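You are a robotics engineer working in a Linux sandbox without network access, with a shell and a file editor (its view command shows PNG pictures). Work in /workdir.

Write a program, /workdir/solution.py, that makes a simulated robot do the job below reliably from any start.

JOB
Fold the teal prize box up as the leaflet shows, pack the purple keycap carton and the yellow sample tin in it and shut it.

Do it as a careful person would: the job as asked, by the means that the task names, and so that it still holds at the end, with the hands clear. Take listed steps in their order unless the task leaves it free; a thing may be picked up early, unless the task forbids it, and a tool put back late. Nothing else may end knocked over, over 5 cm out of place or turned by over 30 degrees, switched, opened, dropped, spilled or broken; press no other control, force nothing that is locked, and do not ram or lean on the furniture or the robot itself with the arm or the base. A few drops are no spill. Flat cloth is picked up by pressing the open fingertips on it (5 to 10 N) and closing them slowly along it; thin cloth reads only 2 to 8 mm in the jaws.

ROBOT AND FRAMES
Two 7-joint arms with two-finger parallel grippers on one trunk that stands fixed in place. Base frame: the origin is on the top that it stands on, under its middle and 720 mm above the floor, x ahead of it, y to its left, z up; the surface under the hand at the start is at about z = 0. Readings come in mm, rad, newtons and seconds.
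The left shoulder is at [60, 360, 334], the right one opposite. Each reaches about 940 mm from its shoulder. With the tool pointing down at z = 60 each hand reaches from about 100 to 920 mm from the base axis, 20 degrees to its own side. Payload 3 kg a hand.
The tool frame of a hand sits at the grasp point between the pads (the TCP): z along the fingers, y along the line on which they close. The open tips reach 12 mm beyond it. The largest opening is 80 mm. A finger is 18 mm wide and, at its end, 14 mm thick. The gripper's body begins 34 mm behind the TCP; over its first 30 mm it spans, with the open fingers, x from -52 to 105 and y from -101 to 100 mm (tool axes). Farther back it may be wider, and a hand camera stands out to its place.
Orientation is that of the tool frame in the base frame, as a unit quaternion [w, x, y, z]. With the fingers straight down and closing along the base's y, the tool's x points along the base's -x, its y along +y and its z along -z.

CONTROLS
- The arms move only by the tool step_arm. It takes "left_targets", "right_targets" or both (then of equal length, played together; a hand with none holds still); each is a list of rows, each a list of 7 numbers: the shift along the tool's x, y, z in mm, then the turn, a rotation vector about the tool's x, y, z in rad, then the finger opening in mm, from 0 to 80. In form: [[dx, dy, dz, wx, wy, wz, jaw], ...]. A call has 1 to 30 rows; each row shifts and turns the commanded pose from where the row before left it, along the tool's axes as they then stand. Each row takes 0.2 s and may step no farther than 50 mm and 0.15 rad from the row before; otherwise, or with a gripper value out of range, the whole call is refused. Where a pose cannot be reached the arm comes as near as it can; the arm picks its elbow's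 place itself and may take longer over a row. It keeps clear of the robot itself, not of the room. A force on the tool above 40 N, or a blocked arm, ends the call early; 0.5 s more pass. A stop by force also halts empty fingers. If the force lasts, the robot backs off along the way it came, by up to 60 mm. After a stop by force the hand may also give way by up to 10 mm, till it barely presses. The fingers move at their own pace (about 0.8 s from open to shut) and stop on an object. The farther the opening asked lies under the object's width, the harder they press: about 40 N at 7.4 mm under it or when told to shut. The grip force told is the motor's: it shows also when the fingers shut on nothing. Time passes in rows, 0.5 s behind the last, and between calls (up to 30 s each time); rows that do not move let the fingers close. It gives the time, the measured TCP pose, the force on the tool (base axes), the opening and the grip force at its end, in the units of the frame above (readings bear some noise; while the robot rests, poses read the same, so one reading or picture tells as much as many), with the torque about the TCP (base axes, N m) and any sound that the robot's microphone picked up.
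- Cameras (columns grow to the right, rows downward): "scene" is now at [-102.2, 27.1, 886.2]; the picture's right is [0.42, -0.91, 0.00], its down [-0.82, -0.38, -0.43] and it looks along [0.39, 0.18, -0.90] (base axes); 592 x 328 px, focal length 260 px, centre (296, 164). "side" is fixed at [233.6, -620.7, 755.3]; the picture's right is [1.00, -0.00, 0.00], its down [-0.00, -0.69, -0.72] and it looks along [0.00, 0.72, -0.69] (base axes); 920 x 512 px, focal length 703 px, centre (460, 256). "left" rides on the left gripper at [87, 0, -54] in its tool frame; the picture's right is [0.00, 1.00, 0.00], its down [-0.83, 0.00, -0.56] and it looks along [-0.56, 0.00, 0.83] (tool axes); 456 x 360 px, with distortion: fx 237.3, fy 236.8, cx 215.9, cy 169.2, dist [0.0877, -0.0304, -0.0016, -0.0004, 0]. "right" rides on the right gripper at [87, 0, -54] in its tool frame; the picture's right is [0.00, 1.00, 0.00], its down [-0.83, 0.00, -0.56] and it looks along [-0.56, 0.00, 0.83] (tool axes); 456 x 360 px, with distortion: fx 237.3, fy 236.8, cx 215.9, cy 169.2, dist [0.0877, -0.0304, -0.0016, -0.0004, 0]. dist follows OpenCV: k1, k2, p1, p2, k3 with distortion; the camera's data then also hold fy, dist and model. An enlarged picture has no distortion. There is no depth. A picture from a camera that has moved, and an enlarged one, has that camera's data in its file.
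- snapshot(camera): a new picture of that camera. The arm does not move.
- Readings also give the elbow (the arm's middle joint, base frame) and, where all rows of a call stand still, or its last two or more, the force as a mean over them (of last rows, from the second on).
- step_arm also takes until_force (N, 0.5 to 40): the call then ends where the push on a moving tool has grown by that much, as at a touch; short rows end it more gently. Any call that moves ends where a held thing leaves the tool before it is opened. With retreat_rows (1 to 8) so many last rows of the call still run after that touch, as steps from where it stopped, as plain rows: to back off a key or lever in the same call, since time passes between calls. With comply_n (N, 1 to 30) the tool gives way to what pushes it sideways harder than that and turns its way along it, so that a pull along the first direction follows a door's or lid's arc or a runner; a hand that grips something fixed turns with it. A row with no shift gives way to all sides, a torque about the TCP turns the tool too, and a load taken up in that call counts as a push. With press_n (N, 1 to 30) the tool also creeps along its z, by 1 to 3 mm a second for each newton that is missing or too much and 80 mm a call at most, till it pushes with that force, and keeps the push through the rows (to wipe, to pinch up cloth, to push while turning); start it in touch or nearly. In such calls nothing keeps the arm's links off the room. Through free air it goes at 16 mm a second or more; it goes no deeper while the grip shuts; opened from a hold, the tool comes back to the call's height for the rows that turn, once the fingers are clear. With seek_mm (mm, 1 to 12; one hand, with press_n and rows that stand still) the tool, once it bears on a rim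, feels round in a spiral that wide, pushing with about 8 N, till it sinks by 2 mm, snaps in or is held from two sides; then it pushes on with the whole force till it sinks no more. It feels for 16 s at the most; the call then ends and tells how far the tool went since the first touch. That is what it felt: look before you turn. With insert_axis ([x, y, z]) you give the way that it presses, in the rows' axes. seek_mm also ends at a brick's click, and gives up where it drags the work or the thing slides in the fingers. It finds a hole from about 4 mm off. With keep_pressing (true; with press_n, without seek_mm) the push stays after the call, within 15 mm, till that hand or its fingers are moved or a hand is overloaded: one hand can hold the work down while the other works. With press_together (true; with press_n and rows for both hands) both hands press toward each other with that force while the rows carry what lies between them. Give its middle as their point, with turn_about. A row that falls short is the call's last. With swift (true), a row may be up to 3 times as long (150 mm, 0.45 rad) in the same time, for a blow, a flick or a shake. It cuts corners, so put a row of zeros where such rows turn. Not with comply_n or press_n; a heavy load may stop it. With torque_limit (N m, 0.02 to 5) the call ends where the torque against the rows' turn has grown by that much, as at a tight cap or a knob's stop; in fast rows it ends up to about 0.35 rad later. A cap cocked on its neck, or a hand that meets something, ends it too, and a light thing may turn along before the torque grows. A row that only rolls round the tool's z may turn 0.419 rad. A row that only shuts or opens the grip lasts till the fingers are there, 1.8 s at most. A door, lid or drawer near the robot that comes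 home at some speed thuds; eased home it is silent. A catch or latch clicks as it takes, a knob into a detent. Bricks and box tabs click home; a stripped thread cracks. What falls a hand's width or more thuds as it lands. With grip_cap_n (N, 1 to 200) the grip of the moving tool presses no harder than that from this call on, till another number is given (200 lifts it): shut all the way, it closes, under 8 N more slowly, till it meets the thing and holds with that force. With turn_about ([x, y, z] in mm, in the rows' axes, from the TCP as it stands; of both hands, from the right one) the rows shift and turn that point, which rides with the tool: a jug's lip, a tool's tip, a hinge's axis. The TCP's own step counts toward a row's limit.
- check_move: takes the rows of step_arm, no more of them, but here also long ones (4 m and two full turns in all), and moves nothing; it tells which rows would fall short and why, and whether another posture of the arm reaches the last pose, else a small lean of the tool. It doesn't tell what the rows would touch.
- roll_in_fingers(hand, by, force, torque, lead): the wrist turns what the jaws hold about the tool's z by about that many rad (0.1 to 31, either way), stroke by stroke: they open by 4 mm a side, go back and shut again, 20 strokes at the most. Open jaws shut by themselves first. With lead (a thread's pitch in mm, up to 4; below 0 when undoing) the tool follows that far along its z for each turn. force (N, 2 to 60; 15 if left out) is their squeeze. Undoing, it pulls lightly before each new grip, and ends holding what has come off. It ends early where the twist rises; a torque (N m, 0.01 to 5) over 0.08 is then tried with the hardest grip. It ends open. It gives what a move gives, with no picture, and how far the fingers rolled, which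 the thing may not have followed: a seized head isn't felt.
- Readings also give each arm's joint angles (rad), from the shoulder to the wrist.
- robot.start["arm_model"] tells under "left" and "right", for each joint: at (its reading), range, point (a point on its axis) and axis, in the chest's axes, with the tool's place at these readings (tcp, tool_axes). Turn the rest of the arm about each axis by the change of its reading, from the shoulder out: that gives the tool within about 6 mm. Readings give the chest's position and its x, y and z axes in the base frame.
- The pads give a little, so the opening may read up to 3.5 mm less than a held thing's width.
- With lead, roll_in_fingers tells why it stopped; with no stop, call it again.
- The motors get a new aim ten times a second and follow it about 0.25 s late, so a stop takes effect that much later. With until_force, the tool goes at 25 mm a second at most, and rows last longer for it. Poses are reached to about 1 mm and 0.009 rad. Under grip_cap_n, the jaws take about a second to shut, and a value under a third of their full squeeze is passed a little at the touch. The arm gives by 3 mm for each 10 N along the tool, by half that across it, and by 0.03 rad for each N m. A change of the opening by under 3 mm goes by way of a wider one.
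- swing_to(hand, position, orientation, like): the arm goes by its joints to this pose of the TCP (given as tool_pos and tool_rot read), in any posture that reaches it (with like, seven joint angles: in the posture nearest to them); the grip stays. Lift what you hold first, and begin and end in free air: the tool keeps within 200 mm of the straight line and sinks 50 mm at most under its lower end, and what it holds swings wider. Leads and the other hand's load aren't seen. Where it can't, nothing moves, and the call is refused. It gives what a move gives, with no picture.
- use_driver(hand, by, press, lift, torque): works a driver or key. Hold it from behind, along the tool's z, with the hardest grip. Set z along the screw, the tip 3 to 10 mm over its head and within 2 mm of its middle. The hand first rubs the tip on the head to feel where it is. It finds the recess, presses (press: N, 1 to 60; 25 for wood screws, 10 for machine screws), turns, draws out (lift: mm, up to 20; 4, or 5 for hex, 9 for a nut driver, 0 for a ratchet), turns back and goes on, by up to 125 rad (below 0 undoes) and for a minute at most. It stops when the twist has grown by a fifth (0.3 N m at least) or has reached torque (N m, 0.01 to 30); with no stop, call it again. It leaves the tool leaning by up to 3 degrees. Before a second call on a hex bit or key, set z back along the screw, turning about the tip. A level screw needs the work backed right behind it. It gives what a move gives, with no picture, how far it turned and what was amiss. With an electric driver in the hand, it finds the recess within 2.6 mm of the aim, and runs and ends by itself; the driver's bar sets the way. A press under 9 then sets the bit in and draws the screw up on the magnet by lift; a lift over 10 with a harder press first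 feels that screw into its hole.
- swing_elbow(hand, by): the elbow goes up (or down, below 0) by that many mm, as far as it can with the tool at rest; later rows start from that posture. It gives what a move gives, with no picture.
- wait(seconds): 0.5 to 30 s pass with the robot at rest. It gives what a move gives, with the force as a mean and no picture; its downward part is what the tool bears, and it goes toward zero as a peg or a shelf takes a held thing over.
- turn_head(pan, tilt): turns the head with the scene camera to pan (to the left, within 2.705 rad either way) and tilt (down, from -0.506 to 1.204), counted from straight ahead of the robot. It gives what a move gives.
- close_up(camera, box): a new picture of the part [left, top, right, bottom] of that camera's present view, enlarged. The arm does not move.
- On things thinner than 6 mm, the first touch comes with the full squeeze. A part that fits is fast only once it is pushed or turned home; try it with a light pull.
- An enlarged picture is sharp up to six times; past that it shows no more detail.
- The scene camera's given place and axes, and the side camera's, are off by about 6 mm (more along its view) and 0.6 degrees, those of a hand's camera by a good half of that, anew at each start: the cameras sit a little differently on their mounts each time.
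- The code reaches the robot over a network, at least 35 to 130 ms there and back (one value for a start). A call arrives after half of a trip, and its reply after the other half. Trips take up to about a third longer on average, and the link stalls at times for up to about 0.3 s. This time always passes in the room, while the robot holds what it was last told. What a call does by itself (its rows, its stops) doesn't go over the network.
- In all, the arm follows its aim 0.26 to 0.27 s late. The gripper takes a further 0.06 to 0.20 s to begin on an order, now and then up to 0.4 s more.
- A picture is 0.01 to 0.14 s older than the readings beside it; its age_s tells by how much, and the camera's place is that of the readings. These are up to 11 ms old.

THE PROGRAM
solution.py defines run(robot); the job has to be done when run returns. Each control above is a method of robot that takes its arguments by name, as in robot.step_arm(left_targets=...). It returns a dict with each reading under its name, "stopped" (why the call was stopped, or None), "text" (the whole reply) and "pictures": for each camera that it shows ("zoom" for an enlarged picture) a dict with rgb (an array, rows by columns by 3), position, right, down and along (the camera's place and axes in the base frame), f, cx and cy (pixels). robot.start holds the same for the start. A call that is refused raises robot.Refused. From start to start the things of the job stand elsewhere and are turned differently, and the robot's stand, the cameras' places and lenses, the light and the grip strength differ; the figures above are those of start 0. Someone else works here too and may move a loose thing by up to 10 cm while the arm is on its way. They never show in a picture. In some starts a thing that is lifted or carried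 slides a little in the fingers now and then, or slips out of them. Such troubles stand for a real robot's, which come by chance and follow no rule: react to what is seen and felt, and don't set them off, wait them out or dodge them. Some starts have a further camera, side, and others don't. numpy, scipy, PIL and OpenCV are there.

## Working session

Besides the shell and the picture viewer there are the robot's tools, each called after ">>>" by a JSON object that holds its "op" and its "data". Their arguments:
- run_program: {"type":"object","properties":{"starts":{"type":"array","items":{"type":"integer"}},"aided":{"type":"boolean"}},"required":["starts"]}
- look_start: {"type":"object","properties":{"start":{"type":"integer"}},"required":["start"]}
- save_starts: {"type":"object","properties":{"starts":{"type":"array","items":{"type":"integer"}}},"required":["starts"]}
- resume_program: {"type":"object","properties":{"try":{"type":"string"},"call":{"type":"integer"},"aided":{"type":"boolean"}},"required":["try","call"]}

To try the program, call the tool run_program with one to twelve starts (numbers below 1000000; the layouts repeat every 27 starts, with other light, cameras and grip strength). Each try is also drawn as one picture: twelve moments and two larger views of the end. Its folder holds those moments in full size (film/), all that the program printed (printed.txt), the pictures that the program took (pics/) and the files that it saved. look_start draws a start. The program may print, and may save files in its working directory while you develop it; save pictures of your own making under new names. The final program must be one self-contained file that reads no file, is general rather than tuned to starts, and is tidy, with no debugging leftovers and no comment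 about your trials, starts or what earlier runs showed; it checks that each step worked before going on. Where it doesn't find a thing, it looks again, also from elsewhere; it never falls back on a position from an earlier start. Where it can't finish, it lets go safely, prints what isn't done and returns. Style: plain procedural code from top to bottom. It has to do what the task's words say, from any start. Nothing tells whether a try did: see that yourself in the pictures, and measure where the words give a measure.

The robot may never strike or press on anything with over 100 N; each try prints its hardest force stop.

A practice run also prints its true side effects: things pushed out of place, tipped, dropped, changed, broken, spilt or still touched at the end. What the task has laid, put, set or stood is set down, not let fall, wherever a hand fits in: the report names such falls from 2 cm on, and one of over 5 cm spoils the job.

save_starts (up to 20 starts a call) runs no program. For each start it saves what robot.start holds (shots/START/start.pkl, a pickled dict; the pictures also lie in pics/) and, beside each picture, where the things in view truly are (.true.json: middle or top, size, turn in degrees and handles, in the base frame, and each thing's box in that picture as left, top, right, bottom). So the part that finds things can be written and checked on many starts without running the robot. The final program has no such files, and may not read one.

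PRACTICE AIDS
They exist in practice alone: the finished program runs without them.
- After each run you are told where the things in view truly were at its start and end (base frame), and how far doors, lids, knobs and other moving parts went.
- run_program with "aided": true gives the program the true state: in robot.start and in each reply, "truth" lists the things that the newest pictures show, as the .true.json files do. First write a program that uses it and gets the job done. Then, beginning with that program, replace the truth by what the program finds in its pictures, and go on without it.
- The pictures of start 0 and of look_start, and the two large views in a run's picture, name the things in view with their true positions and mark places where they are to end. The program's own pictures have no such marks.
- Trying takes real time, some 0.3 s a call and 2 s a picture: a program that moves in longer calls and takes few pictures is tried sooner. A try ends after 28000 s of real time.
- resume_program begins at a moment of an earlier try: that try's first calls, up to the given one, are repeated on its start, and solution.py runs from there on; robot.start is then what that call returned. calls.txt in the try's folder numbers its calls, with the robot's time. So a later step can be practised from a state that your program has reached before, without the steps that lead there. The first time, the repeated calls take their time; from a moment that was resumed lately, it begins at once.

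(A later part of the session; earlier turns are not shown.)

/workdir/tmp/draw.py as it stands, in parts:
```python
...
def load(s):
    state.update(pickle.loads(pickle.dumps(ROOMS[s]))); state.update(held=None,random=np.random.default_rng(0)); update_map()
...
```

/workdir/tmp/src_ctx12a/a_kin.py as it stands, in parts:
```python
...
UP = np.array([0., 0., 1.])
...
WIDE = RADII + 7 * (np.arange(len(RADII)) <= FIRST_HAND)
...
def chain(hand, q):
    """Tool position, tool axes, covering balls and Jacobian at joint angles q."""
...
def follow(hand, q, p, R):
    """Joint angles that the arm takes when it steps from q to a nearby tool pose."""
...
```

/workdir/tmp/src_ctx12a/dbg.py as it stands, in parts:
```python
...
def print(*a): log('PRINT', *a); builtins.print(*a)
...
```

```bash
cd /workdir && cat > tmp/t41.py <<'E'
exec(open('/workdir/tmp/draw.py').read())
ql=np.array([0.571, 1.349, 1.185, 1.332, -1.253, 1.26, -1.244]); qr=np.array([-1.117, -0.304, -0.03, 2.204, -0.009, 1.244, -0.496])
p,R,a,_=chain('left',ql); b=chain('right',qr)[2]; print(p,R.round(2))
for dz in (-60,-30,0,10,30):
    q=follow('left',ql,p+dz*UP,R); a=chain('left',q)[2]
    g=np.linalg.norm(a[:,None]-b,axis=-1)-WIDE[:,None]-WIDE; i,j=np.unravel_index(g.argmin(),g.shape); print(dz,g.min().round(),i,j,a[i],b[j])
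E
python3 tmp/t41.py; grep -h "would meet" runs/*/full.txt | cut -c1-150 | sort | uniq -c | sort -rn | head; grep -l "would meet" runs/*/full.txt
```

```text
[ 251.4 -342.1   74.2] [[ 1.   0.1  0. ]
 [ 0.1 -1.  -0. ]
 [ 0.   0.  -1. ]]
-60 27.0 19 2 [ 251.2 -339.7  257.2] [ 122.9 -329.3  334. ]
-30 14.0 19 2 [ 251.2 -339.7  287.2] [ 122.9 -329.3  334. ]
0 2.0 15 2 [ 194.  -237.3  280.8] [ 122.9 -329.3  334. ]
10 -2.0 15 2 [ 193.9 -237.3  290.8] [ 122.9 -329.3  334. ]
30 -8.0 15 2 [ 193.8 -237.4  310.8] [ 122.9 -329.3  334. ]
      2 left hand out of reach, approached as far as the arm can: row 1 (row 1: the arm would meet the other arm; short by 30.0 mm and 0.0 rad)
      1 right hand out of reach, approached as far as the arm can: row 8 (row 8: the arm would meet the other arm; short by 3.0 mm and 0.017 rad)
      1 right hand out of reach, approached as far as the arm can: row 7 (row 7: the arm would meet the robot's body; short by 7.0 mm and 0.0 rad)
      1 right hand out of reach, approached as far as the arm can: row 7 (row 7: the arm would meet the robot's body; short by 2.0 mm and 0.0 rad)
      1 right hand out of reach, approached as far as the arm can: row 6 (row 6: the arm would meet the robot's body; short by 3.0 mm and 0.0 rad)
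      1 right hand out of reach, approached as far as the arm can: row 6 (row 6: the arm would meet the robot's body; short by 21.0 mm and 0.0 rad)
      1 right hand out of reach, approached as far as the arm can: row 4 (row 4: the arm would meet the robot's body; short by 2.0 mm and 0.017 rad)
      1 right hand out of reach, approached as far as the arm can: row 3 (row 3: the arm would meet the robot's body; short by 8.0 mm and 0.0 rad)
      1 right hand out of reach, approached as far as the arm can: row 23 (row 23: the arm would meet the robot's body; short by 1.0 mm and 0.017 rad)
      1 right hand out of reach, approached as far as the arm can: row 20 (row 20: the arm would meet the robot's body; short by 3.0 mm and 0.0 rad)
runs/017_start23/full.txt
runs/020_start23/full.txt
runs/021_start23/full.txt
runs/022_start24/full.txt
runs/024_start23/full.txt
runs/035_start23/full.txt
runs/067_start0/full.txt
runs/068_start0/full.txt
runs/077_start62/full.txt
```

```bash
cd /workdir && sed -n 1,27p src/a_kin.py && python3 - <<'E'
import pickle,glob,numpy as np
for r in sorted(glob.glob('runs/07[3-7]_*')):
    first={};out=[]
    for f in sorted(glob.glob(r+'/look*.pkl')):
        d=pickle.load(open(f,'rb'))
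        for n,t in d['true'].items():
            if 'now' in t or n in ('','inside top'): continue
            c=np.array(t['centre'][:2]); k=n if 'folded' not in n else None
            if k is None: continue
            if k in first and np.linalg.norm(c-first[k])>6 and not (k[0] in 'py' and 'back wall' in d['bends'] and 'lid flap' in d['bends'] and d['kind']=='park'): out.append((f[-7:-4],k[:14],(c-first[k]).tolist()))
            first[k]=c
    print(r[5:],out)
E
```

```text
import re
from collections import Counter

import cv2
import numpy as np
from scipy import ndimage, sparse
from scipy.sparse import csgraph
from scipy.spatial.transform import Rotation

# Lengths are in mm. Folding angles and leans are in degrees, all other angles in radians.

UP = np.array([0., 0., 1.])
HANDS = ('left', 'right')
OTHER = {'left': 'right', 'right': 'left'}
state = {}


class Trouble(Exception):
    """A step did not work."""


def turned(axis, degrees):
    return Rotation.from_rotvec(np.radians(degrees) * np.asarray(axis, float)).as_matrix()


def wrapped(angle):
    return (angle + np.pi) % (2 * np.pi) - np.pi
073_start0 []Traceback (most recent call last):
  File "<stdin>", line 8, in <module>
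KeyError: 'centre'
```

```bash
cd /workdir; wc -l src/*.py; cat src/c_move.py
```

```text
   136 src/a_kin.py
    70 src/b_box.py
   120 src/c_move.py
   225 src/d2_see.py
   232 src/d3_room.py
   240 src/d_plan.py
    59 src/dbg.py
   369 src/e_steps.py
   377 src/f_do.py
   188 src/g_run.py
    23 src/truth_room.py
    85 src/x_common.py
    29 src/x_exp.py
    36 src/x_roll.py
     1 src/x_sab.py
  2190 total


# ---------------------------------------------------------------- moving

def note(reply):
    state['reply'] = reply
    state['clicks'] += reply['text'].count('click')
    return reply


def reading(hand, name):
    return np.array(state['reply'][hand + '_' + name], float)


def tool_pose(hand):
    return reading(hand, 'tool_pos'), Rotation.from_quat(np.roll(reading(hand, 'tool_rot'), -1)).as_matrix()


def aim(hand):
    return state['aim'][hand]


def stepped(poses, step, turn):
    """Fill in a list of tool poses so that no step is longer than given."""
    path = [poses[0]]
    for (p0, R0), (p1, R1) in zip(poses, poses[1:]):
        twist = Rotation.from_matrix(R0.T @ R1).as_rotvec()
        count = int(max(np.linalg.norm(p1 - p0) / step, np.linalg.norm(twist) / turn) + 0.999) or 1
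        path += [(p0 + (p1 - p0) * k, R0 @ Rotation.from_rotvec(twist * k).as_matrix())
                 for k in np.arange(1, count + 1) / count]
    return path


def move(hand, way, jaw=None, step=40., turn=0.13, **manner):
    """Move through positions or poses (position, axes). Returns True if a touch ended the move; fails on other stops."""
    poses = [aim(hand)]
    for goal in way:
        poses.append(goal if isinstance(goal, tuple) else (goal, poses[-1][1]))
    path = stepped(poses, step, turn)
    if jaw is not None:
        state['jaw'][hand] = float(jaw)
    while len(path) > 1:
        part = path[:31]
        rows = [[*(R0.T @ (p1 - p0)).tolist(), *Rotation.from_matrix(R0.T @ R1).as_rotvec().tolist(), state['jaw'][hand]]
                for (p0, R0), (p1, R1) in zip(part, part[1:])]
        reply = note(state['robot'].step_arm(**{hand + '_targets': rows}, **manner))
        why = str(reply['stopped'] or '')
        row = int((re.findall(r'row (\d+)', why) or [len(rows)])[0])
        seen = state['aim'][hand] = tool_pose(hand)
        if 'left the tool' in why:
            path = stepped([seen] + (path[row + 1:] or path[-1:]), step, turn)
        elif 'until_force' in manner and 'line' in why:
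            (p0, R), (p1, _) = part[row - 1:row + 1]
            line = (p1 - p0) / max(np.linalg.norm(p1 - p0), 1e-6)
            state['aim'][hand] = p0 + line * ((seen[0] - p0) @ line), R
            trace_move(hand, aim(hand)[0], reply)  #D
            return True
        elif 'until_force' in manner and 'passed its limit' in why:
            trace_move(hand, seen[0], reply)  #D
            return True
        elif why or 'out of reach' in reply['text']:
            trace_move(hand, seen[0], reply)  #D
            raise Trouble('the %s hand was stopped or fell short' % hand)
        else:
            p, R = part[-1]
            state['aim'][hand] = np.append(p[:2], seen[0][2]) if 'press_n' in manner else p, R
            path = path[30:]
        trace_move(hand, aim(hand)[0], reply)  #D
    return False


def stay(hand, rows, **manner):
    move(hand, [aim(hand)[0]] * rows, **manner)


def settle(hand):
    """In free air the hand is where it was told to be; take that up again if the count has drifted."""
    p, R = tool_pose(hand)
    if np.linalg.norm(p - aim(hand)[0]) > 1.6:
        state['aim'][hand] = p, aim(hand)[1]


def lower(hand, p, R, jaw=None):
    """Come down onto a pose from above, slowing down toward the end."""
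    move(hand, [(p + 32 * UP, R), p + 20 * UP], jaw)
    settle(hand)
    move(hand, [p + 10 * UP, p + 3 * UP, p])


def rise(hand, height=None):
    """Lift the hand straight up. The first step is long enough to take any pressure off at once."""
    p = aim(hand)[0]
    top = np.append(p[:2], max(HOVER if height is None else height, p[2] + 30))
    move(hand, [p + 25 * UP, top])
    settle(hand)
    if aim(hand)[0][2] < top[2] - 4:
        move(hand, [top])


def swing(hand, q):
    """Go to a posture by the joints. Returns False if the robot refuses."""
    robot = state['robot']
    p, R = chain(hand, q)[:2]
    try:
        reply = note(robot.swing_to(hand=hand, position=p.tolist(), like=q.tolist(),
                                    orientation=np.roll(Rotation.from_matrix(R).as_quat(), 1).tolist()))
    except robot.Refused as why:  #D
        log('  REFUSED swing', hand, q.round(2).tolist(), joints(OTHER[hand]).tolist(), why)  #D
        state['refused'][hand].append(q)  #D
        return False  #D
    except robot.Refused:
        state['refused'][hand].append(q)
        return False
    state['aim'][hand] = p, R
    state['passed'][hand].append(q)
    trace_swing(hand, q, reply)  #D
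    if reply['stopped'] or np.linalg.norm(tool_pose(hand)[0] - p) > 6:
        state['aim'][hand] = tool_pose(hand)
        raise Trouble('the %s arm did not get to its place' % hand)
    return True
```

```bash
cd /workdir; cat src/f_do.py src/g_run.py
```

```text
# ---------------------------------------------------------------- working on the box

def at(point):
    return placed(state['pose'], point)


def toward(direction):
    return pose_axes(state['pose']) @ direction


def touch(hand, shift, force=2.):
    """Move slowly until something is felt; returns where the tool then is."""
    if not move(hand, [aim(hand)[0] + shift], step=0.8, until_force=force):
        raise Trouble('the %s hand felt nothing where it should have' % hand)
    return tool_pose(hand)[0]


def take_places(plan):
    """Bring the hands over their work, and hold the card down with the holding one."""
    goals = {role['hand']: role['q'][0] for role in sorted(plan.values(), key=lambda role: -np.abs(role['q'][0] - HOME)[:2].sum())}
    travel({hand: HOME for hand in HANDS if hand not in goals} | goals)
    for role in plan.values():
        move(role['hand'], [on_box(*role['keys'][0])], role.get('jaw', 0))
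    check_box(goals)
    if 'holder' not in plan:
        return
    holder = plan['holder']
    hand, (p, R) = holder['hand'], on_box(*holder['keys'][1])
    if holder.get('pinch'):
        pinch(hand, p, R)
    else:
        if holder['arc']:
            move(hand, list(at(np.array(holder['arc']))) + [p + 8 * UP] * 2 + [p + 4 * UP])
            ang('rocked')  #D
        else:
            lower(hand, p + 4 * UP, R)
        touch(hand, -11 * UP, 4)
    stay(hand, 6, press_n=holder.get('press', 26), insert_axis=(-R[2]).tolist(), keep_pressing=True)


def pinch(hand, p, R):
    """Take a standing panel firmly between the fingers."""
    move(hand, [(p - depth * R[:, 2], R) for depth in (36, 24)])
    settle(hand)
    move(hand, [p - depth * R[:, 2] for depth in (10, 3, 0, 0)])
    move(hand, [p] * 5, 0)
    ang('pinched')  #D
    if not 1.2 < reading(hand, 'opening') < 13:
        raise Trouble('the %s hand did not get hold of the card' % hand)


def leave_places(plan):
    for name in ('worker', 'holder')[:len(plan)]:
        role = plan[name]
        hand = role['hand']
        if role.get('pinch'):
            move(hand, [aim(hand)[0]] * 2, 30)
        if role.get('arc'):
            move(hand, list(at(np.array(role['arc'][::-1]))))
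        rise(hand, role['keys'][0][0][2])
        move(hand, [on_box(*role['keys'][0])])


def back_off(first=None):
    """After a mishap, let go of the card and lift the hands clear, beginning with the one named."""
    state['aim'] = {hand: tool_pose(hand) for hand in HANDS}
    for hand in sorted(HANDS, key=lambda hand: hand != first):
        height = hover_over(state['bends'])
        if aim(hand)[0][2] < height - 10:
            try:
                if hand in free_hands() and 1 < reading(hand, 'opening') < 40:
                    stay(hand, 2, jaw=44)
                rise(hand, height)
            except Trouble:
                move(hand, [aim(hand)[0] - 30 * aim(hand)[1][:, 2]])


def feel_edge(hand, p, R, out):
    """From p beside the card, feel for its edge just over the table. Returns the tool's place there."""
    lower(hand, p + 3 * UP, R)
    p = p + 1.2 * UP
    move(hand, [p + UP, p, p - out])
    felt = touch(hand, -16 * out + UP * np.clip(p[2] - tool_pose(hand)[0][2], -0.5, 1))
    return aim(hand)[0] + UP * np.clip(TIP + 0.9 - felt[2], -1, 0.5)


def lever_up(role, rest):
    """Squeeze a panel by its edge, lead that up and let it spring back. Returns by how much the edge was felt off its place."""
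    hand, part, out = role['hand'], role['part'], toward(role['out'])
    p, R = on_box(*role['keys'][1])

    def edge_at(angle, squeeze):
        return toward(turned(part['axis'], angle) @ ((part['reach'] - squeeze) * part['out'] - 1.5 * UP))

    for attempt in range(3):
        start = feel_edge(hand, p + 2 * attempt * out, R, out) - edge_at(rest, 0)
        error = out * ((start + edge_at(0, 0) - p) @ out + 6)
        log('    edge error', error @ out)  #D
        move(hand, [start + edge_at(rest, squeeze) for squeeze in (2, 4.5, 6.5, 6.5)])
        move(hand, [start + edge_at(angle, np.interp(angle, [0, 20, 50], [6.5, 8.5, 6.5]))
                    for angle in rest + (50 - rest) * np.linspace(0.1, 1, 11) ** 1.4])
        ang('lifted')  #D
        if reading(hand, 'contact_force') @ out > 2.5:
            move(hand, [start + edge_at(angle, (angle - 50) / 4.7) for angle in np.linspace(50, 22, 6)] + [start + edge_at(22, -9)])
            ang('rest')  #D
            return error
        rest = max(rest, 4)
    raise Trouble('the fingers slip off the edge')


def fold_flat(plan):
    """Raise a flat panel, get the fingers behind it, and push it over far enough for it to stay up."""
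    role = plan['worker']
    hand, part, peak, leaning = role['hand'], role['part'], role['peak'], role['keys'][3][1]
    rest, error = state['bends'].get(role['name'], 0.), 0.

    def behind(angle, gap=0.):
        lap = np.interp(angle, [22, 60, 125, 170], [8, 15, 15, 6])
        p, R = on_box(against(part, angle, leaning, lap) + gap * part['out'], leaning)
        return p + error, R

    if rest < 25:
        rest, error = 22., lever_up(role, max(rest - 4, 0))
    else:
        lower(hand, *behind(rest, 16))
    move(hand, [behind(rest, 7), behind(rest, 2)], step=8)
    move(hand, [behind(angle, -1) for angle in np.arange(rest, 70, 4)] + [
        behind(angle) for angle in (*np.arange(max(rest, 74), peak - 18, 6), *np.linspace(peak - 15, peak, 6))])
    ang('peak')  #D
    note(state['robot'].wait(seconds=7))
    rest = 0.65 * (peak - 16) - 12
    move(hand, [behind(angle) for angle in np.linspace(peak, rest, 7)] + [behind(rest, 8)])
    move(hand, [(aim(hand)[0] + 40 * UP, on_box(*role['keys'][1])[1])])
    ang('done')  #D


def best_grip(way):
    """The hand, grip and posture that take the box farthest along a row of poses."""
    options = grips(state['bends'])
    best = (-99., None)
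    for hand in free_hands():
        found = ways(hand, options, way[:1], 80).get(0)
        if found is None:
            continue
        other = chain(OTHER[hand], HOME)[2]
        p, R = (np.array([options[i]['keys'][1][k] for i in found['choice']]) for k in (0, 1))
        spots = np.array([options[i]['spot'] for i in found['choice']])
        q, room = found['q'][:, 1], np.minimum(found['room'], ball_gap(found['balls'], other).min(-1) - 4).clip(None, ROOMY)
        for count, pose in enumerate(way[1:], 2):
            q = follow(hand, q, placed(pose, p), pose_axes(pose) @ R)
            free, balls = freedom(hand, q)
            room = np.min([room, free, ball_gap(balls, other) - 4, lookup(state['table'], placed(pose, spots)) - 20], 0)
            lifted = freedom(hand, follow(hand, q, placed(pose, p) + 70 * UP, pose_axes(pose) @ R))[0]
            score = 40 * count / len(way) + 10 * (count == len(way)) + np.minimum(room, lifted) - found['cost'] / 2
            score[np.minimum(room, lifted) < 3] = -99
            i = score.argmax()
            if score[i] > best[0]:
                best = score[i], dict(options[found['choice'][i]], hand=hand, q=found['q'][i], way=way[:count])
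    if best[1] is None:
        raise Trouble('no hand can take hold of the box to slide it')
    return best[1]


def slide(way):
    """Slide the box some way along a row of poses, by a standing panel or, while it is flat, by pressing on it."""
    flat = is_flat()
    role = best_grip(way[:6] if flat else way)
    hand, way, (p, R) = role['hand'], role['way'], role['keys'][1]
    log('SLIDE', hand, role.get('name', role['spot']), len(way), way[-1] * [1, 1, 57.3])  #D
    travel({OTHER[hand]: HOME, hand: role['q'][0]})
    move(hand, [on_box(*role['keys'][0])], role.get('jaw', 40))
    check_box([hand])
    if flat:
        lower(hand, *on_box(p + 4 * UP, R))
        touch(hand, -11 * UP)
        press = {'press_n': 15, 'insert_axis': (-R[2]).tolist()}
        stay(hand, 3, **press)
        for pose in way[1:]:
            move(hand, [(np.append(placed(pose, p)[:2], aim(hand)[0][2]), pose_axes(pose) @ R)], step=4, turn=0.03, **press)
            state['pose'] = pose
        lag = np.clip(np.degrees(way[-1, 2] - way[0, 2]), -5, 5)
        move(hand, [(aim(hand)[0], turned(UP, lag) @ aim(hand)[1])], turn=0.03, **press)
    else:
        pinch(hand, *on_box(p, R))
        poses = [(placed(pose, p + 2 * UP), pose_axes(pose) @ R) for pose in (state['pose'], *way[1:])]
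        try:
            move(hand, poses + [poses[-1][0] - 2 * UP] * 2, step=25, turn=0.1)
        finally:
            axes = aim(hand)[1] @ R.T
            state['pose'] = np.append((aim(hand)[0] - axes @ p)[:2], np.arctan2(axes[1, 0], axes[0, 0]))
        move(hand, [aim(hand)[0]] * 3, 30)
    rise(hand)
    ang('let go')  #D


def fold_ear(plan):
    """Take an ear loosely between the fingers and swing it round its crease, far enough for it to stay."""
    role = plan['worker']
    hand = role['hand']

    def arc(start, end):
        return [on_box(*on_ear(role['name'], angle, role['facing'])) for angle in np.linspace(start, end, int(abs(end - start) / 7) + 2)]

    p, R = arc(0, 0)[0]
    lower(hand, p, R)
    stay(hand, 3)
    move(hand, [p] * 4, 5.5)
    ang('forked')  #D
    move(hand, arc(0, 148))
    note(state['robot'].wait(seconds=5))
    ang('peak')  #D
    move(hand, arc(148, 86))
    move(hand, [aim(hand)[0]] * 2, 22)
    ang('done')  #D


def tip_tray(plan):
    """Tip the tray onto a wall and set it down again, which leaves that wall raised."""
    role = plan['worker']
    hand, (p, R) = role['hand'], role['keys'][1]
    pinch(hand, *on_box(p, R))
    way = [on_box(*tipped(role['name'], p, R, angle)) for angle in np.linspace(0, role['peak'], 20)]
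    move(hand, way)
    ang('tipped')  #D
    move(hand, way[:8:-1])
    if 'holder' in plan:
        rise(plan['holder']['hand'])
    move(hand, way[8::-1])
    ang('back')  #D
    stay(hand, 2, jaw=30)
    ang('done')  #D


def roll_front(plan):
    """Roll the front wall, its top and the inner wall over the ears, then pinch, press and smooth them till the tabs click."""
    role = plan['worker']
    hand, R, clicks = role['hand'], on_box(*role['keys'][1])[1], state['clicks']
    arc = [pusher(np.array([0, -55 + 37 * np.cos(a), 57 - 37 * np.sin(a)])) for a in np.radians(np.arange(0, 53, 4))]
    way = list(at(np.array([*role['way'], *arc, *np.linspace(arc[-1], pusher(np.array([0, -35., 12])), 6)]) + role['shift']))
    lower(hand, way[0], R)
    move(hand, [way[0] + k * (way[1] - way[0]) for k in (0.3, 0.6)])
    move(hand, way[1:])
    ang('rolled')  #D

    def astride(jaw):
        return at(np.array([0, -77.5 + jaw / 2, 12 + TIP]) + role['shift'])

    for jaw in (44, 26):
        move(hand, [astride(jaw)] * 3, jaw)
    for attempt in range(4):
        move(hand, [astride(14)] * 6, 0)
        ang('pinched')  #D
        move(hand, [astride(10)] * 5, 8)
        ang('light')  #D
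        stay(hand, 12, press_n=28)
        ang('pressed')  #D
        stay(hand, 3, jaw=26)
        move(hand, [np.append(astride(jaw)[:2], aim(hand)[0][2]) for jaw in np.repeat([10, 17, 23, 27], 4)], press_n=26)
        ang('smoothed')  #D
        move(hand, [aim(hand)[0] + 14 * UP] * 3)
        settle(hand)
        ang('done')  #D
        if state['clicks'] > clicks:
            return
        move(hand, [astride(26)] * 2, step=4)
    raise Trouble('the tabs do not click')


def free_hands():
    return [hand for hand in HANDS if not state['held'] or state['held']['hand'] != hand]


def holds_prize(hand):
    return 36 < reading(hand, 'opening') < 58


def pick_up(name, role):
    """Look at a prize from above, feel for what it lies on, and lift it."""
    hand, pose = role['hand'], state['prizes'][name]
    travel({OTHER[hand]: HOME, hand: role['q'][0]})
    (above, R), (p, _) = role['keys']
    views = []
    for higher in (0, 50):
        move(hand, [(placed(pose, above + higher * UP), pose_axes(pose) @ R)], role['jaw'])
        views.append(picture(hand))
        seen = find_prize(views, name, cells_within(pose, (90, 90)))
        trace_prize(name, seen, views)  #D
        if seen is not None:
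            break
    else:
        raise Trouble('the %s is not where it was' % name)
    seen[2] = pose[2] + wrapped(2 * (seen[2] - pose[2])) / 2
    if pose_distance(seen * [1, 1, 0.4], pose * [1, 1, 0.4]) > 30:
        raise Trouble('the %s has been moved' % name)
    p, R = placed(seen, p), pose_axes(seen) @ R
    lower(hand, p, R)
    if touch(hand, -18 * UP, 3)[2] > p[2] - 1.5:
        raise Trouble('the fingers are not beside the %s' % name)
    move(hand, [aim(hand)[0] + GRIP_HEIGHT * UP])
    stay(hand, 1, jaw=0)
    ang('gripped')  #D
    if not holds_prize(hand):
        stay(hand, 1, jaw=role['jaw'])
        raise Trouble('the %s hand did not get hold of the %s' % (hand, name))
    state['held'] = dict(role, name=name, origin=(p, R))
    move(hand, [aim(hand)[0] + 8 * UP, np.append(p[:2], above[2])], step=15)
    if not holds_prize(hand):
        raise Trouble('the %s slipped out of the fingers' % name)


def set_down(hand, p, R):
    """Lower the held prize till it rests on something near this pose, and let go."""
    if not holds_prize(hand):
        raise Trouble('the prize slipped out of the fingers')
    move(hand, [(p + 70 * UP, R)])
    move(hand, [p + 26 * UP], step=10)
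    touch(hand, -36 * UP, 4)
    ang('set down %.1f' % (aim(hand)[0][2] - p[2]))  #D
    state['held'] = None
    stay(hand, 2, jaw=reading(hand, 'opening') + 8)


def put_in(plan):
    set_down(plan['worker']['hand'], *on_box(*plan['worker']['keys'][1]))


def shut_lid(plan):
    """Push the lid over from behind, back the box up, steer the flap in from the front, and press the lid home."""
    role, rear, front = plan['worker'], plan['worker']['hand'], plan['holder']['hand']
    R, (holding, S) = role['keys'][-1][1], plan['holder']['keys'][1]
    across = holding[0] * U

    def thumb(lid, flap, down):
        return at(on_flap(lid, flap, S, down) + across)

    def lid_to(angle):
        move(rear, [at(astride_lid(angle, R))], step=2.5)
        ang('lid %d' % angle)  #D

    move(rear, list(at(np.array(role['approach']))), step=20)
    move(rear, list(at(np.array(role['way']))))
    ang(120)  #D
    state['bends'] = state['bends'] | SPRUNG_LID
    if role['fresh']:
        move(rear, [at(astride_lid(36, R))], LID_JAW, step=8)
    lid_to(46)
    move(front, list(at(holding + np.array([[0, -14, 9], [0, -55, 12], [0, -55, 65]]))))
    settle(front)
    ang('off')  #D
    lid_to(63)
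    flap = min(state['bends']['lid flap'], 65)
    if SABOTAGE and role['fresh']:  #D
        lid_to(75), lid_to(88), lid_to(60)  #D
        raise Trouble('sabotage')  #D
    move(front, [thumb(63, flap - 4, 26) - depth * toward(S[:, 2]) for depth in (22, 12, 6, 0)])
    move(front, [thumb(63, angle, 26) for angle in np.linspace(flap, 104, 15)])
    ang('bent')  #D
    for lid, angle, down in ((67, 107, 32), (71, 106, 28), (76, 104, 26), (82, 100, 17)):
        move(front, [thumb(min(lid - 4, 76), angle, down)], step=3)
        lid_to(lid)
    move(front, list(aim(front)[0] + np.array([[0, -4, 0], [0, -9, 1], [0, -25, 5], [0, -25, 45]]) @ pose_axes(state['pose']).T))
    ang('let go')  #D
    lid_to(87)
    lid_to(92)
    top = at(tip_at(across + [0, -42, 57], S))
    move(front, [top + 40 * UP, top + 32 * UP])
    move(front, [top + 12 * UP], step=3)
    ang('half')  #D
    move(front, [top - 14 * UP], step=1.5, until_force=14)
    note(state['robot'].wait(seconds=6))
    ang('pressed %.1f' % (aim(front)[0] - top)[2])  #D
    move(front, [aim(front)[0] + 15 * UP, aim(front)[0] + 50 * UP])
    move(rear, [aim(rear)[0] + 5 * UP] * 4)
    move(rear, [aim(rear)[0] + (toward(V) + UP) * shift for shift in (3, 8, 25)])
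    ang('clear')  #D


# ---------------------------------------------------------------- the job

SIDES = ['left side', 'right side']
EARS = ['left front ear', 'right front ear', 'left back ear', 'right back ear']
WINGS = ['left lid wing', 'right lid wing']
STAGES = [SIDES, EARS, ['front wall'], ['inner wall'], ['back wall'], WINGS + ['lid flap'], *[[name] for name in PRIZES], ['lid']]
ENOUGH = {**dict.fromkeys(SIDES, 70), **dict.fromkeys(EARS, 62), **dict.fromkeys(WINGS, 82),
          'front wall': 14, 'inner wall': 88, 'back wall': 7, 'lid flap': 42, 'lid': 86}


def is_done(name):
    if name in PRIZES:
        return name not in state['prizes']
    return state['bends'].get(name, 0) >= ENOUGH[name] or any(is_done(ear) for ear in EARS if PANELS[ear]['parent'] == name)


def step_for(name):
    """What a step asks of the hands, the function that does it, and the folding angles that it may end at, the expected first."""
    bends = state['bends']

    def angles(expected):
        return [{name: angle} for angle in (expected, *np.arange(0., expected + 5, 4))]

    if name in PRIZES:
        return dict(put_step(name), act=put_in, outcomes=[{}])
    if name in EARS:
        return dict(ear_step(name, bends), act=fold_ear, outcomes=angles(85))
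    if name == 'front wall':
        return dict(tip_step(name, 52, [(48, 25), (48, 12), (48, 38), (20, 25), (20, 12)], bends), act=tip_tray, outcomes=angles(23))
    if name == 'back wall':
        return dict(tip_step(name, 83, [(-42, 25), (-42, 40), (-10, 28), (-42, 10), (-10, 12), (25, 28), (25, 12)], bends),
                    act=tip_tray, outcomes=angles(21))
    if name == 'inner wall':
        shut = dict.fromkeys(LOCKED, 90.)
        sprung = [{**shut, **bends, 'front wall': front, 'wall top': 0.55 * bend, name: 0.45 * bend}
                  for front in np.arange(10., 90, 8) for bend in np.arange(0., 151, 15)]
        return dict(roll_step(bends), act=roll_front, outcomes=[shut | {name: 80.}, *sprung], latched=[shut])
    if name == 'lid':
        ajar = [{'back wall': 89., name: lid, 'lid flap': 85.} for lid in (93., 84., 76.)]
        ajar += [{'back wall': back, name: lid, 'lid flap': 56.} for back in np.arange(26., 91, 8) for lid in np.arange(0., 81, 10)
                 if back < 52 and lid < 55 or lid > 35]
        return dict(lid_step(bends), act=shut_lid, outcomes=[*ajar, {}])
    peak, rest = (143, 81) if name in SIDES else (168, 94) if name in WINGS else (108, 57)
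    return dict(flat_step(name, peak, bends), act=fold_flat, outcomes=angles(rest))


def rate(name, step, poses):
    """Scores and plans for a step at these poses of the box; no panel that it raises may lie under the robot's stand."""
    rim = step.get('raised', rim_points({**state['bends'], name: state['bends'].get(name, 0) + 15}))
    rim = placed(poses, rim[rim[:, 2] > 4])
    free = np.nonzero(np.where(rim[..., 2] > 240, lookup(state['space'], rim) - 35, lookup(state['stand'], rim)).min(-1) > -4)[0]
    found = dict(zip(free, assignments(step, poses[free]))) if len(free) else {}
    return [found.get(i, (-99., None)) for i in range(len(poses))]


def choose_place(steps, shunned):
    """A pose of the grid that is easy to get to and serves these steps well, and the best of their scores there.

    If a quick search finds none that is good, the likeliest poses are gone through one by one.
    """
    effort, before, room = pose_graph(state['bends'])
    poses = POSES.reshape(-1, 3)
    price = effort / (50 if is_flat() else 150) + np.clip(20 - room, 0, None) / 3
    for pose in shunned:
        price[pose_distance(poses, pose) < 45] += 8
    free = np.nonzero((room > 3) & np.isfinite(effort))[0]
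    free = free[np.argsort(price[free] / 2 - state['random'].gumbel(size=len(free)))]
    scores = np.full((len(steps), len(poses)), -99.)

    def values():
        return scores.max(0) + 4 * (scores > 12).sum(0) - price

    def good_enough():
        return scores[:, values().argmax()].max() > 14

    for batch in np.split(free, [400, 1000, 2000, 3500, 5000])[:-1]:
        if len(batch) and not good_enough():
            scores[:, batch] = [[score for score, plan in rate(name, step, poses[batch])] for name, step in steps.items()]
    likely = np.minimum(scores, HALF_WAY + 2) - price / 2 + state['random'].gumbel(0, 1.5, scores.shape)
    for k, i in zip(*np.unravel_index(np.argsort(-likely.ravel())[:90], scores.shape)):
        if scores[k, i] > -99 and not good_enough():
            scores[k, i] = rate(*list(steps.items())[k], poses[[i]])[0][0]
    best = np.where(scores.max(0) > -10, values(), -np.inf).argmax()
    if scores[:, best].max() <= -10:
        raise Trouble('there is no place where the arms could work on the box')
    log('PLACE', poses[best] * [1, 1, 57.3], 'score %.0f effort %.0f room %.0f free %d good %d' % (scores[:, best].max(), effort[best], room[best], len(free), (scores > 0).sum()))  #D
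    return best, scores[:, best].max()


def carry_out(name, step, plan):
    """Try a step once, then look at what came of it."""
    clicks = state['clicks']
    try:
        if name in PRIZES and not state['held']:
            pick_up(name, step['pick'])
        take_places(plan)
        step['act'](plan)
        leave_places(plan)
    except Trouble as why:
        print('%s: %s' % (name, why))
        back_off(plan['worker']['hand'])
    views = [picture(role['hand']) for role in plan.values()]
    views = see_box(state['clicks'] > clicks and step.get('latched') or step['outcomes'], views)
    if state['held'] and not holds_prize(state['held']['hand']):
        state['held'] = None
    if name in PRIZES and not state['held']:
        state['prizes'][name] = pose = see_prize(name, views)
        if (np.abs((pose - state['pose']) * [1, 1, 0] @ pose_axes(state['pose']))[:2] < [75, 60]).all():
            del state['prizes'][name]
        update_map()


def undone():
    """The steps that are still to do, stage by stage."""
    stages = [[name for name in names if not is_done(name)] for names in STAGES]
    return [names for names in stages if names]


def work_through():
    """Do the steps of a stage in whichever order suits. Where the arms cannot get at any of them, slide the box first."""
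    tries, goal, wanted, failed, shunned = Counter(), None, 10., [], []
    for turn in range(100):
        if not undone():
            return
        steps = {name: step_for(name) for name in undone()[0] if tries[name] < 5}
        if not steps:
            break
        for name, step in steps.items():
            for option in step['worker'] + step.get('holder', []):
                option['cost'] = option.get('cost', 0) + state['random'].normal(0, 3 * min(tries[name], 2))
        rated = {name: rate(name, step, state['pose'][None])[0] for name, step in steps.items()}
        name = max(rated, key=lambda name: rated[name][0])
        score, plan = rated[name]
        score -= 8 * sum(pose_distance(pose, state['pose']) < 45 for pose in failed[1:])
        if goal is not None and pose_distance(POSES.reshape(-1, 3)[goal], state['pose']) < 15:
            goal, wanted, shunned = None, wanted - 6, shunned + [state['pose']]
        if score < wanted and goal is None:
            goal, best = choose_place(steps, failed[1:] + shunned[1:])
            wanted = min(best - 3, (4 if is_flat() else 12) - 3 * len(shunned))
        if plan and score >= wanted:
            trace_plan(name, score, plan)  #D
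            tries[name] += 1
            carry_out(name, steps[name], plan)
            goal, wanted, failed, shunned = None, 10., [] if is_done(name) else failed + [state['pose']], []
            continue
        start = state['pose']
        try:
            slide(way_to(goal, pose_graph(state['bends'])[1]))
        except Trouble as why:
            print('sliding the box: %s' % why)
            back_off()
            start = None
        see_box()
        if start is None or pose_distance(start, state['pose']) < 10:
            goal, wanted, shunned = None, wanted - 6, shunned + 2 * [POSES.reshape(-1, 3)[goal]]
    raise Trouble('a step would not work')


def give_up():
    """Put back a prize that is still in the hand, and get the arms out of the way."""
    back_off()
    held = state['held']
    if held:
        travel({OTHER[held['hand']]: HOME, held['hand']: held['q'][0]})
        set_down(held['hand'], *held['origin'])
        rise(held['hand'])
    park()


def run(robot):
    state.update(robot=robot, random=np.random.default_rng(0), clicks=0, held=None, pose=np.zeros(3), bends={},
                 prizes=dict.fromkeys(PRIZES), heights=np.zeros(SHAPE[:2]), mounts=np.zeros((3, 6)), whites=np.ones((3, 3), 'f4'))
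    note(robot.start)
    state['aim'] = {hand: tool_pose(hand) for hand in HANDS}
    state['jaw'] = dict.fromkeys(HANDS, 80.)
    state['passed'], state['refused'] = ({hand: [] for hand in HANDS} for _ in range(2))
    try:
        survey()
        work_through()
        print('The box is folded, packed and shut.')
    except Trouble as why:
        print('Not finished, since %s. Not done: %s.' % (why, ', '.join(sum(undone(), []))))
        try:
            give_up()
        except Trouble as why:
            print('The arms could not be put away, since %s.' % why)
```

```bash
cd /workdir; cat src/d3_room.py
```

```text
# ---------------------------------------------------------------- seeing the room

PRIZES = {'purple keycap carton': {'colour': 'purple', 'size': np.array([50., 95.]), 'across': -32.},
          'yellow sample tin': {'colour': 'yellow', 'size': np.array([48., 78.]), 'across': 34.5}}
DRAWINGS = [(u, w) for w in (236, 151) for u in (-150, -50, 50, 150)] + [(-155, 62), (-27, 60), (127, 56)]
MARGINS = [(u, w) for w in (236, 151) for u in (-205, -100, 0, 100, 205)] + [
    (u, w) for w in (275, 195, 107) for u in (-150, -50, 50, 150)] + [(-95, 60), (45, 60), (80, 60), (185, 56)]


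def local_cells(pose):
    """Each cell of the map in the axes of a thing."""
    return np.moveaxis((CELLS - pose * [1, 1, 0]) @ pose_axes(pose), -1, 0)[:2]


def cells_under_box():
    mask = np.zeros(SHAPE[:2], 'u1')
    for name, (R, t) in panel_frames(state['bends']).items():
        corners = placed(state['pose'], PANELS[name]['outline'] @ R.T + t)
        cv2.fillPoly(mask, [np.round((corners - CORNER)[:, 1::-1] / CELL).astype('i4')], 1)
    return mask > 0


def find_leaflet(views):
    """Heights of the leaflet on its stand, which is told by the pattern of its drawings."""
    drawings, margins = (np.array([(u, 0.485 * w - 99, 0.875 * w) for u, w in spots]) for spots in (DRAWINGS, MARGINS))
    pose = best_match(views, 'pale', drawings, margins, poses_around(np.array([250., 0, 0]), 550, 25, 175, 10))[0]
    drawings, margins = ((points[:, None] + [(0, 0, 0), (16, 0, 0), (-16, 0, 0), (0, 5, 9), (0, -5, -9)]).reshape(-1, 3)
                         for points in (drawings, margins))
    near = [poses_around(pose + placed(pose * UP, shift * U), 25, 5, 10, 2.5) for shift in (-100, -50, 0, 50, 100)]
    pose, score = best_match(views, 'pale', drawings, margins, np.vstack(near))
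    state['leaflet'] = pose, score  #D
    u, v = local_cells(pose)
    return np.clip(1.9 * (v + 106), 0, 272) * (np.abs(u) < 218) * (v < 104) * (score > 0.3)


def find_prize(views, name, within):
    """The pose of a prize in a part of the map, or None."""
    colour, half = PRIZES[name]['colour'], PRIZES[name]['size'] / 2
    rim = np.array([(a, b) for a in np.linspace(-1, 1, 5) for b in np.linspace(-1, 1, 9) if max(abs(a), abs(b)) == 1])

    def rings(*gaps):
        return np.array([[*point, 15.5] for gap in gaps for point in rim * (half + gap)])

    spots = CELLS[within & ndimage.binary_dilation((votes(views, colour, CELLS + 15 * UP) > 0).any(0))]
    if len(spots) == 0:
        return None
    poses = (spots[:, None] + np.outer(np.radians(np.arange(0, 180, 15)), UP)).reshape(-1, 3)
    pose = best_match(views, colour, rings(-7), rings(12, 30), poses, 0.55)[0]
    for reach in (9, 3):
        pose, score = best_match(views, colour, rings(-1, -3, -6), rings(1.5, 4, 7, 10), poses_around(pose, reach, reach / 4, reach, reach / 4), 0.3)
    state['score'] = score  #D
    return pose if score > 0.15 else None


def find_table(views, covered):
    """The table top: the convex shape round the box and the plain grey that goes on from it."""
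    plain = ndimage.binary_opening((votes(views, 'plain', CELLS) > 0).any(0), iterations=3)
    parts = ndimage.label(plain | ndimage.binary_dilation(covered, iterations=3))[0]
    top = np.isin(parts, parts[covered]) & plain | ndimage.binary_erosion(covered, iterations=6)
    hull = cv2.convexHull(np.argwhere(top)[:, ::-1].astype('i4'))
    return cv2.fillConvexPoly(np.zeros(SHAPE[:2], 'u1'), hull, 1) > 0


def find_other_things(views, within):
    """Heights of whatever else lies on the table: all the space that no view can see through, if it shows some colour."""
    for view in views:
        box = ndimage.binary_dilation(silhouette(view, state['pose'], state['bends']) & (view['pale'] > 0), iterations=2)
        view['bare'] = ndimage.binary_opening(view['plain'] > 0, iterations=2) | box
    heights = np.zeros(SHAPE[:2])
    for z in range(0, 100, 10):
        seen = votes(views, 'bare', CELLS + (z + 3) * UP)
        heights[within & (seen.max(0) < 1) & (seen.min(0) < 0) & (heights >= z)] = z + 10
    parts = ndimage.label(ndimage.binary_opening(heights > 0, iterations=2))[0]
    coloured = (parts > 0) & np.isin(parts, parts[(votes(views, 'vivid', CELLS + 10 * UP) > 0).any(0)])
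    things = ndimage.binary_fill_holes(ndimage.binary_closing(coloured, iterations=2))
    return ndimage.grey_dilation(np.maximum(ndimage.grey_closing(heights, 7), 10) * things, 3)


def cells_within(pose, size):
    u, v = local_cells(pose)
    return (np.abs(u) < size[0] / 2) & (np.abs(v) < size[1] / 2)


def update_map(with_prizes=True):
    heights = state['heights'].copy()
    if with_prizes:
        heights[cells_within(state['board'], (166, 166))] = 8
        for name, pose in state['prizes'].items():
            heights[cells_within(pose, PRIZES[name]['size'] + 8)] = 25
    map_room(heights, state['table top'])


# ---------------------------------------------------------------- looking

TOUR = np.array([[0.1, -0.8, 0., 2.45, 0., 1.5, -1.47], [0.45, -0.2, 0., 2., 0., 1.35, -2.75], [-0.8, -0.23, 0., 2., 0., 1.35, -3.3]])


def picture(camera):
    return view_of(camera, state['robot'].snapshot(camera=camera))


def close_up(points):
    """An enlarged picture of these points from the head."""
    pixels = project(state['overview'], points)[0]
    size = np.array(state['overview']['clear'].shape[::-1])
    low = np.clip(pixels.min(0) - 14, 0, size - 60)
    return view_of('scene', state['robot'].close_up(camera='scene', box=[*low.tolist(), *np.clip(pixels.max(0) + 14, low + 60, size).tolist()]))


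def tour(variant):
    """Pictures of the table from the head and from high postures of the free hands. Each variant looks from elsewhere."""
    views = []
    park()
    for pan in (0.5 * variant, -0.5 * variant, 0.) if variant else (0.,):
        note(state['robot'].turn_head(pan=pan, tilt=1.2))
        views.append(picture('scene'))
    state['overview'] = views[-1]
    for hand in free_hands():
        for q in TOUR + variant * np.array([-0.12, 0, 0, 0, 0, 0, 0.9]):
            travel({hand: q})
            views.append(picture(hand))
        park()
    return views


def survey():
    """Find the box, the prizes, the table and what else is on it, and learn how the cameras sit on their mounts."""
    map_room(270. * (CELLS[..., 0] > 380), np.ones(SHAPE[:2], bool))
    for hand in HANDS:
        rise(hand, 400)
    views = []
    for variant in range(3):
        views += tour(variant)
        if make_out_room(views):
            return update_map()
    raise Trouble('the box or a prize is not to be found')


def make_out_room(views):
    balance_whites(views)
    state['heights'] = find_leaflet(views)
    for view in views:
        hide_tall_things(view)
    fit = max((fit_box(views, search_box(views, {}, poses), {}, 30, True) for poses in np.split(POSES[::2, ::2], 4, 2)),
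              key=lambda fit: fit['share'])
    if fit['share'] < 0.75:
        return False
    state['pose'], state['mounts'] = fit['pose'], fit['mounts']
    views = [mounted(view, fit['mounts']) for view in views]
    state['prizes'] = {name: find_prize(views, name, np.ones(SHAPE[:2], bool)) for name in PRIZES}
    if any(pose is None for pose in state['prizes'].values()):
        return False
    carton, tin = state['prizes'].values()
    state['board'] = np.append((carton + tin)[:2] / 2, np.arctan2(*(tin - carton)[1::-1]))
    state['board'] += placed(state['board'] * UP, -12 * V)
    state['table top'] = find_table(views, cells_under_box())
    others = find_other_things(views, state['table top'] & ~cells_within(state['board'], (190, 190)))
    state['heights'] = np.maximum(state['heights'], others)
    return True


def take_pose(pose, trust):
    """Take a newly seen pose of the box. If it is near the known one, both count."""
    change = np.append((pose - state['pose'])[:2], wrapped(pose[2] - state['pose'][2]))
    state['pose'] = state['pose'] + change * (trust if pose_distance(pose, state['pose']) < 9 else 1)


def fit_outcome(views, pose, bends, outcomes):
    """Fit the box to the views with the best of these changes to its folding angles. The raised lid may have sunk a little."""
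    for doubt in (20, 8, 8):
        outcome = best_outcome(views, pose, bends, outcomes)
        fit = fit_box(views, pose, bends | outcome, doubt)
        pose = fit['pose']
        if bends.get('back wall') and 'back wall' not in outcome:
            bends = bends | {'back wall': (bends['back wall'] + fit['bends']['back wall']) / 2}
    trace_look('park', fit, views, outcome)  #D
    return dict(fit, bends=bends | outcome)


def fit_any_change(views, outcomes, reach, swing):
    """Fit the box with one of these outcomes. If the outline does not fit well, it has moved, or another crease was bent."""
    fit = fit_outcome(views, state['pose'], state['bends'], outcomes)
    if fit['share'] < 0.8:
        pose = search_box(views, state['bends'] | outcomes[0], poses_around(state['pose'], reach, 20, swing, 10))
        fit = max(fit, fit_outcome(views, pose, state['bends'], outcomes), key=lambda fit: fit['share'])
    if not 0.3 < fit['share'] < 0.8:
        return fit
    loose = [name for name in PANELS if name != 'floor' and not (name in LOCKED and fit['bends'].get('wall top') == 90)]
    other = fit_outcome(views, fit['pose'], fit['bends'], [{}] + [{name: angle} for name in loose for angle in np.arange(0., 100, 7)])
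    return max(fit, dict(other, share=other['share'] - 0.12), key=lambda fit: fit['share'])


def see_box(outcomes=({},), views=()):
    """Get the arms out of the way and find the box again, and which of these sets of folding angles it has come to.

    The worse the outline fits, and the farther the box seems to have moved, the more views are taken.
    """
    park()
    views = [close_up(placed(state['pose'], np.vstack([rim_points(state['bends'] | outcome) for outcome in ({}, outcomes[0])]))), *views]
    for attempt, enough in enumerate((0.75, 0.75, 0.65, 0.55)):
        if attempt:
            views = views + (tour(attempt - 2) if attempt > 1 else [picture('scene')])
        fit = fit_any_change(views, outcomes, 140 if attempt else 60, 20 + 50 * attempt)
        if fit['share'] > enough - 0.12 * (pose_distance(fit['pose'], state['pose']) < 8) and fit['length'] > 300:
            take_pose(fit['pose'], 0.65)
            state['bends'] = fit['bends']
            return views
        if attempt == 0 and fit['share'] < 0.5:
            views = views[:1]
    raise Trouble('the box is not to be found')


def check_box(hands):
    """Look at the box once more from the hands above it."""
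    views = [picture(hand) for hand in hands]
    fit = fit_box(views, state['pose'], state['bends'], 10)
    trace_look('hover', fit, views)  #D
    if fit['length'] > 100 and fit['share'] < 0.45 or pose_distance(fit['pose'], state['pose']) > 20:
        raise Trouble('the box is not where it was')
    take_pose(fit['pose'], 0.5 if fit['length'] > 600 else 0.25)


def see_prize(name, views):
    """Find a prize again, in these views or else from farther round."""
    for attempt in range(4):
        pose = find_prize(views, name, state['table top'])
        if pose is not None:
            return pose
        views = views + (tour(attempt - 1) if attempt else [picture('scene')])
    raise Trouble('the %s is not to be found' % name)
```

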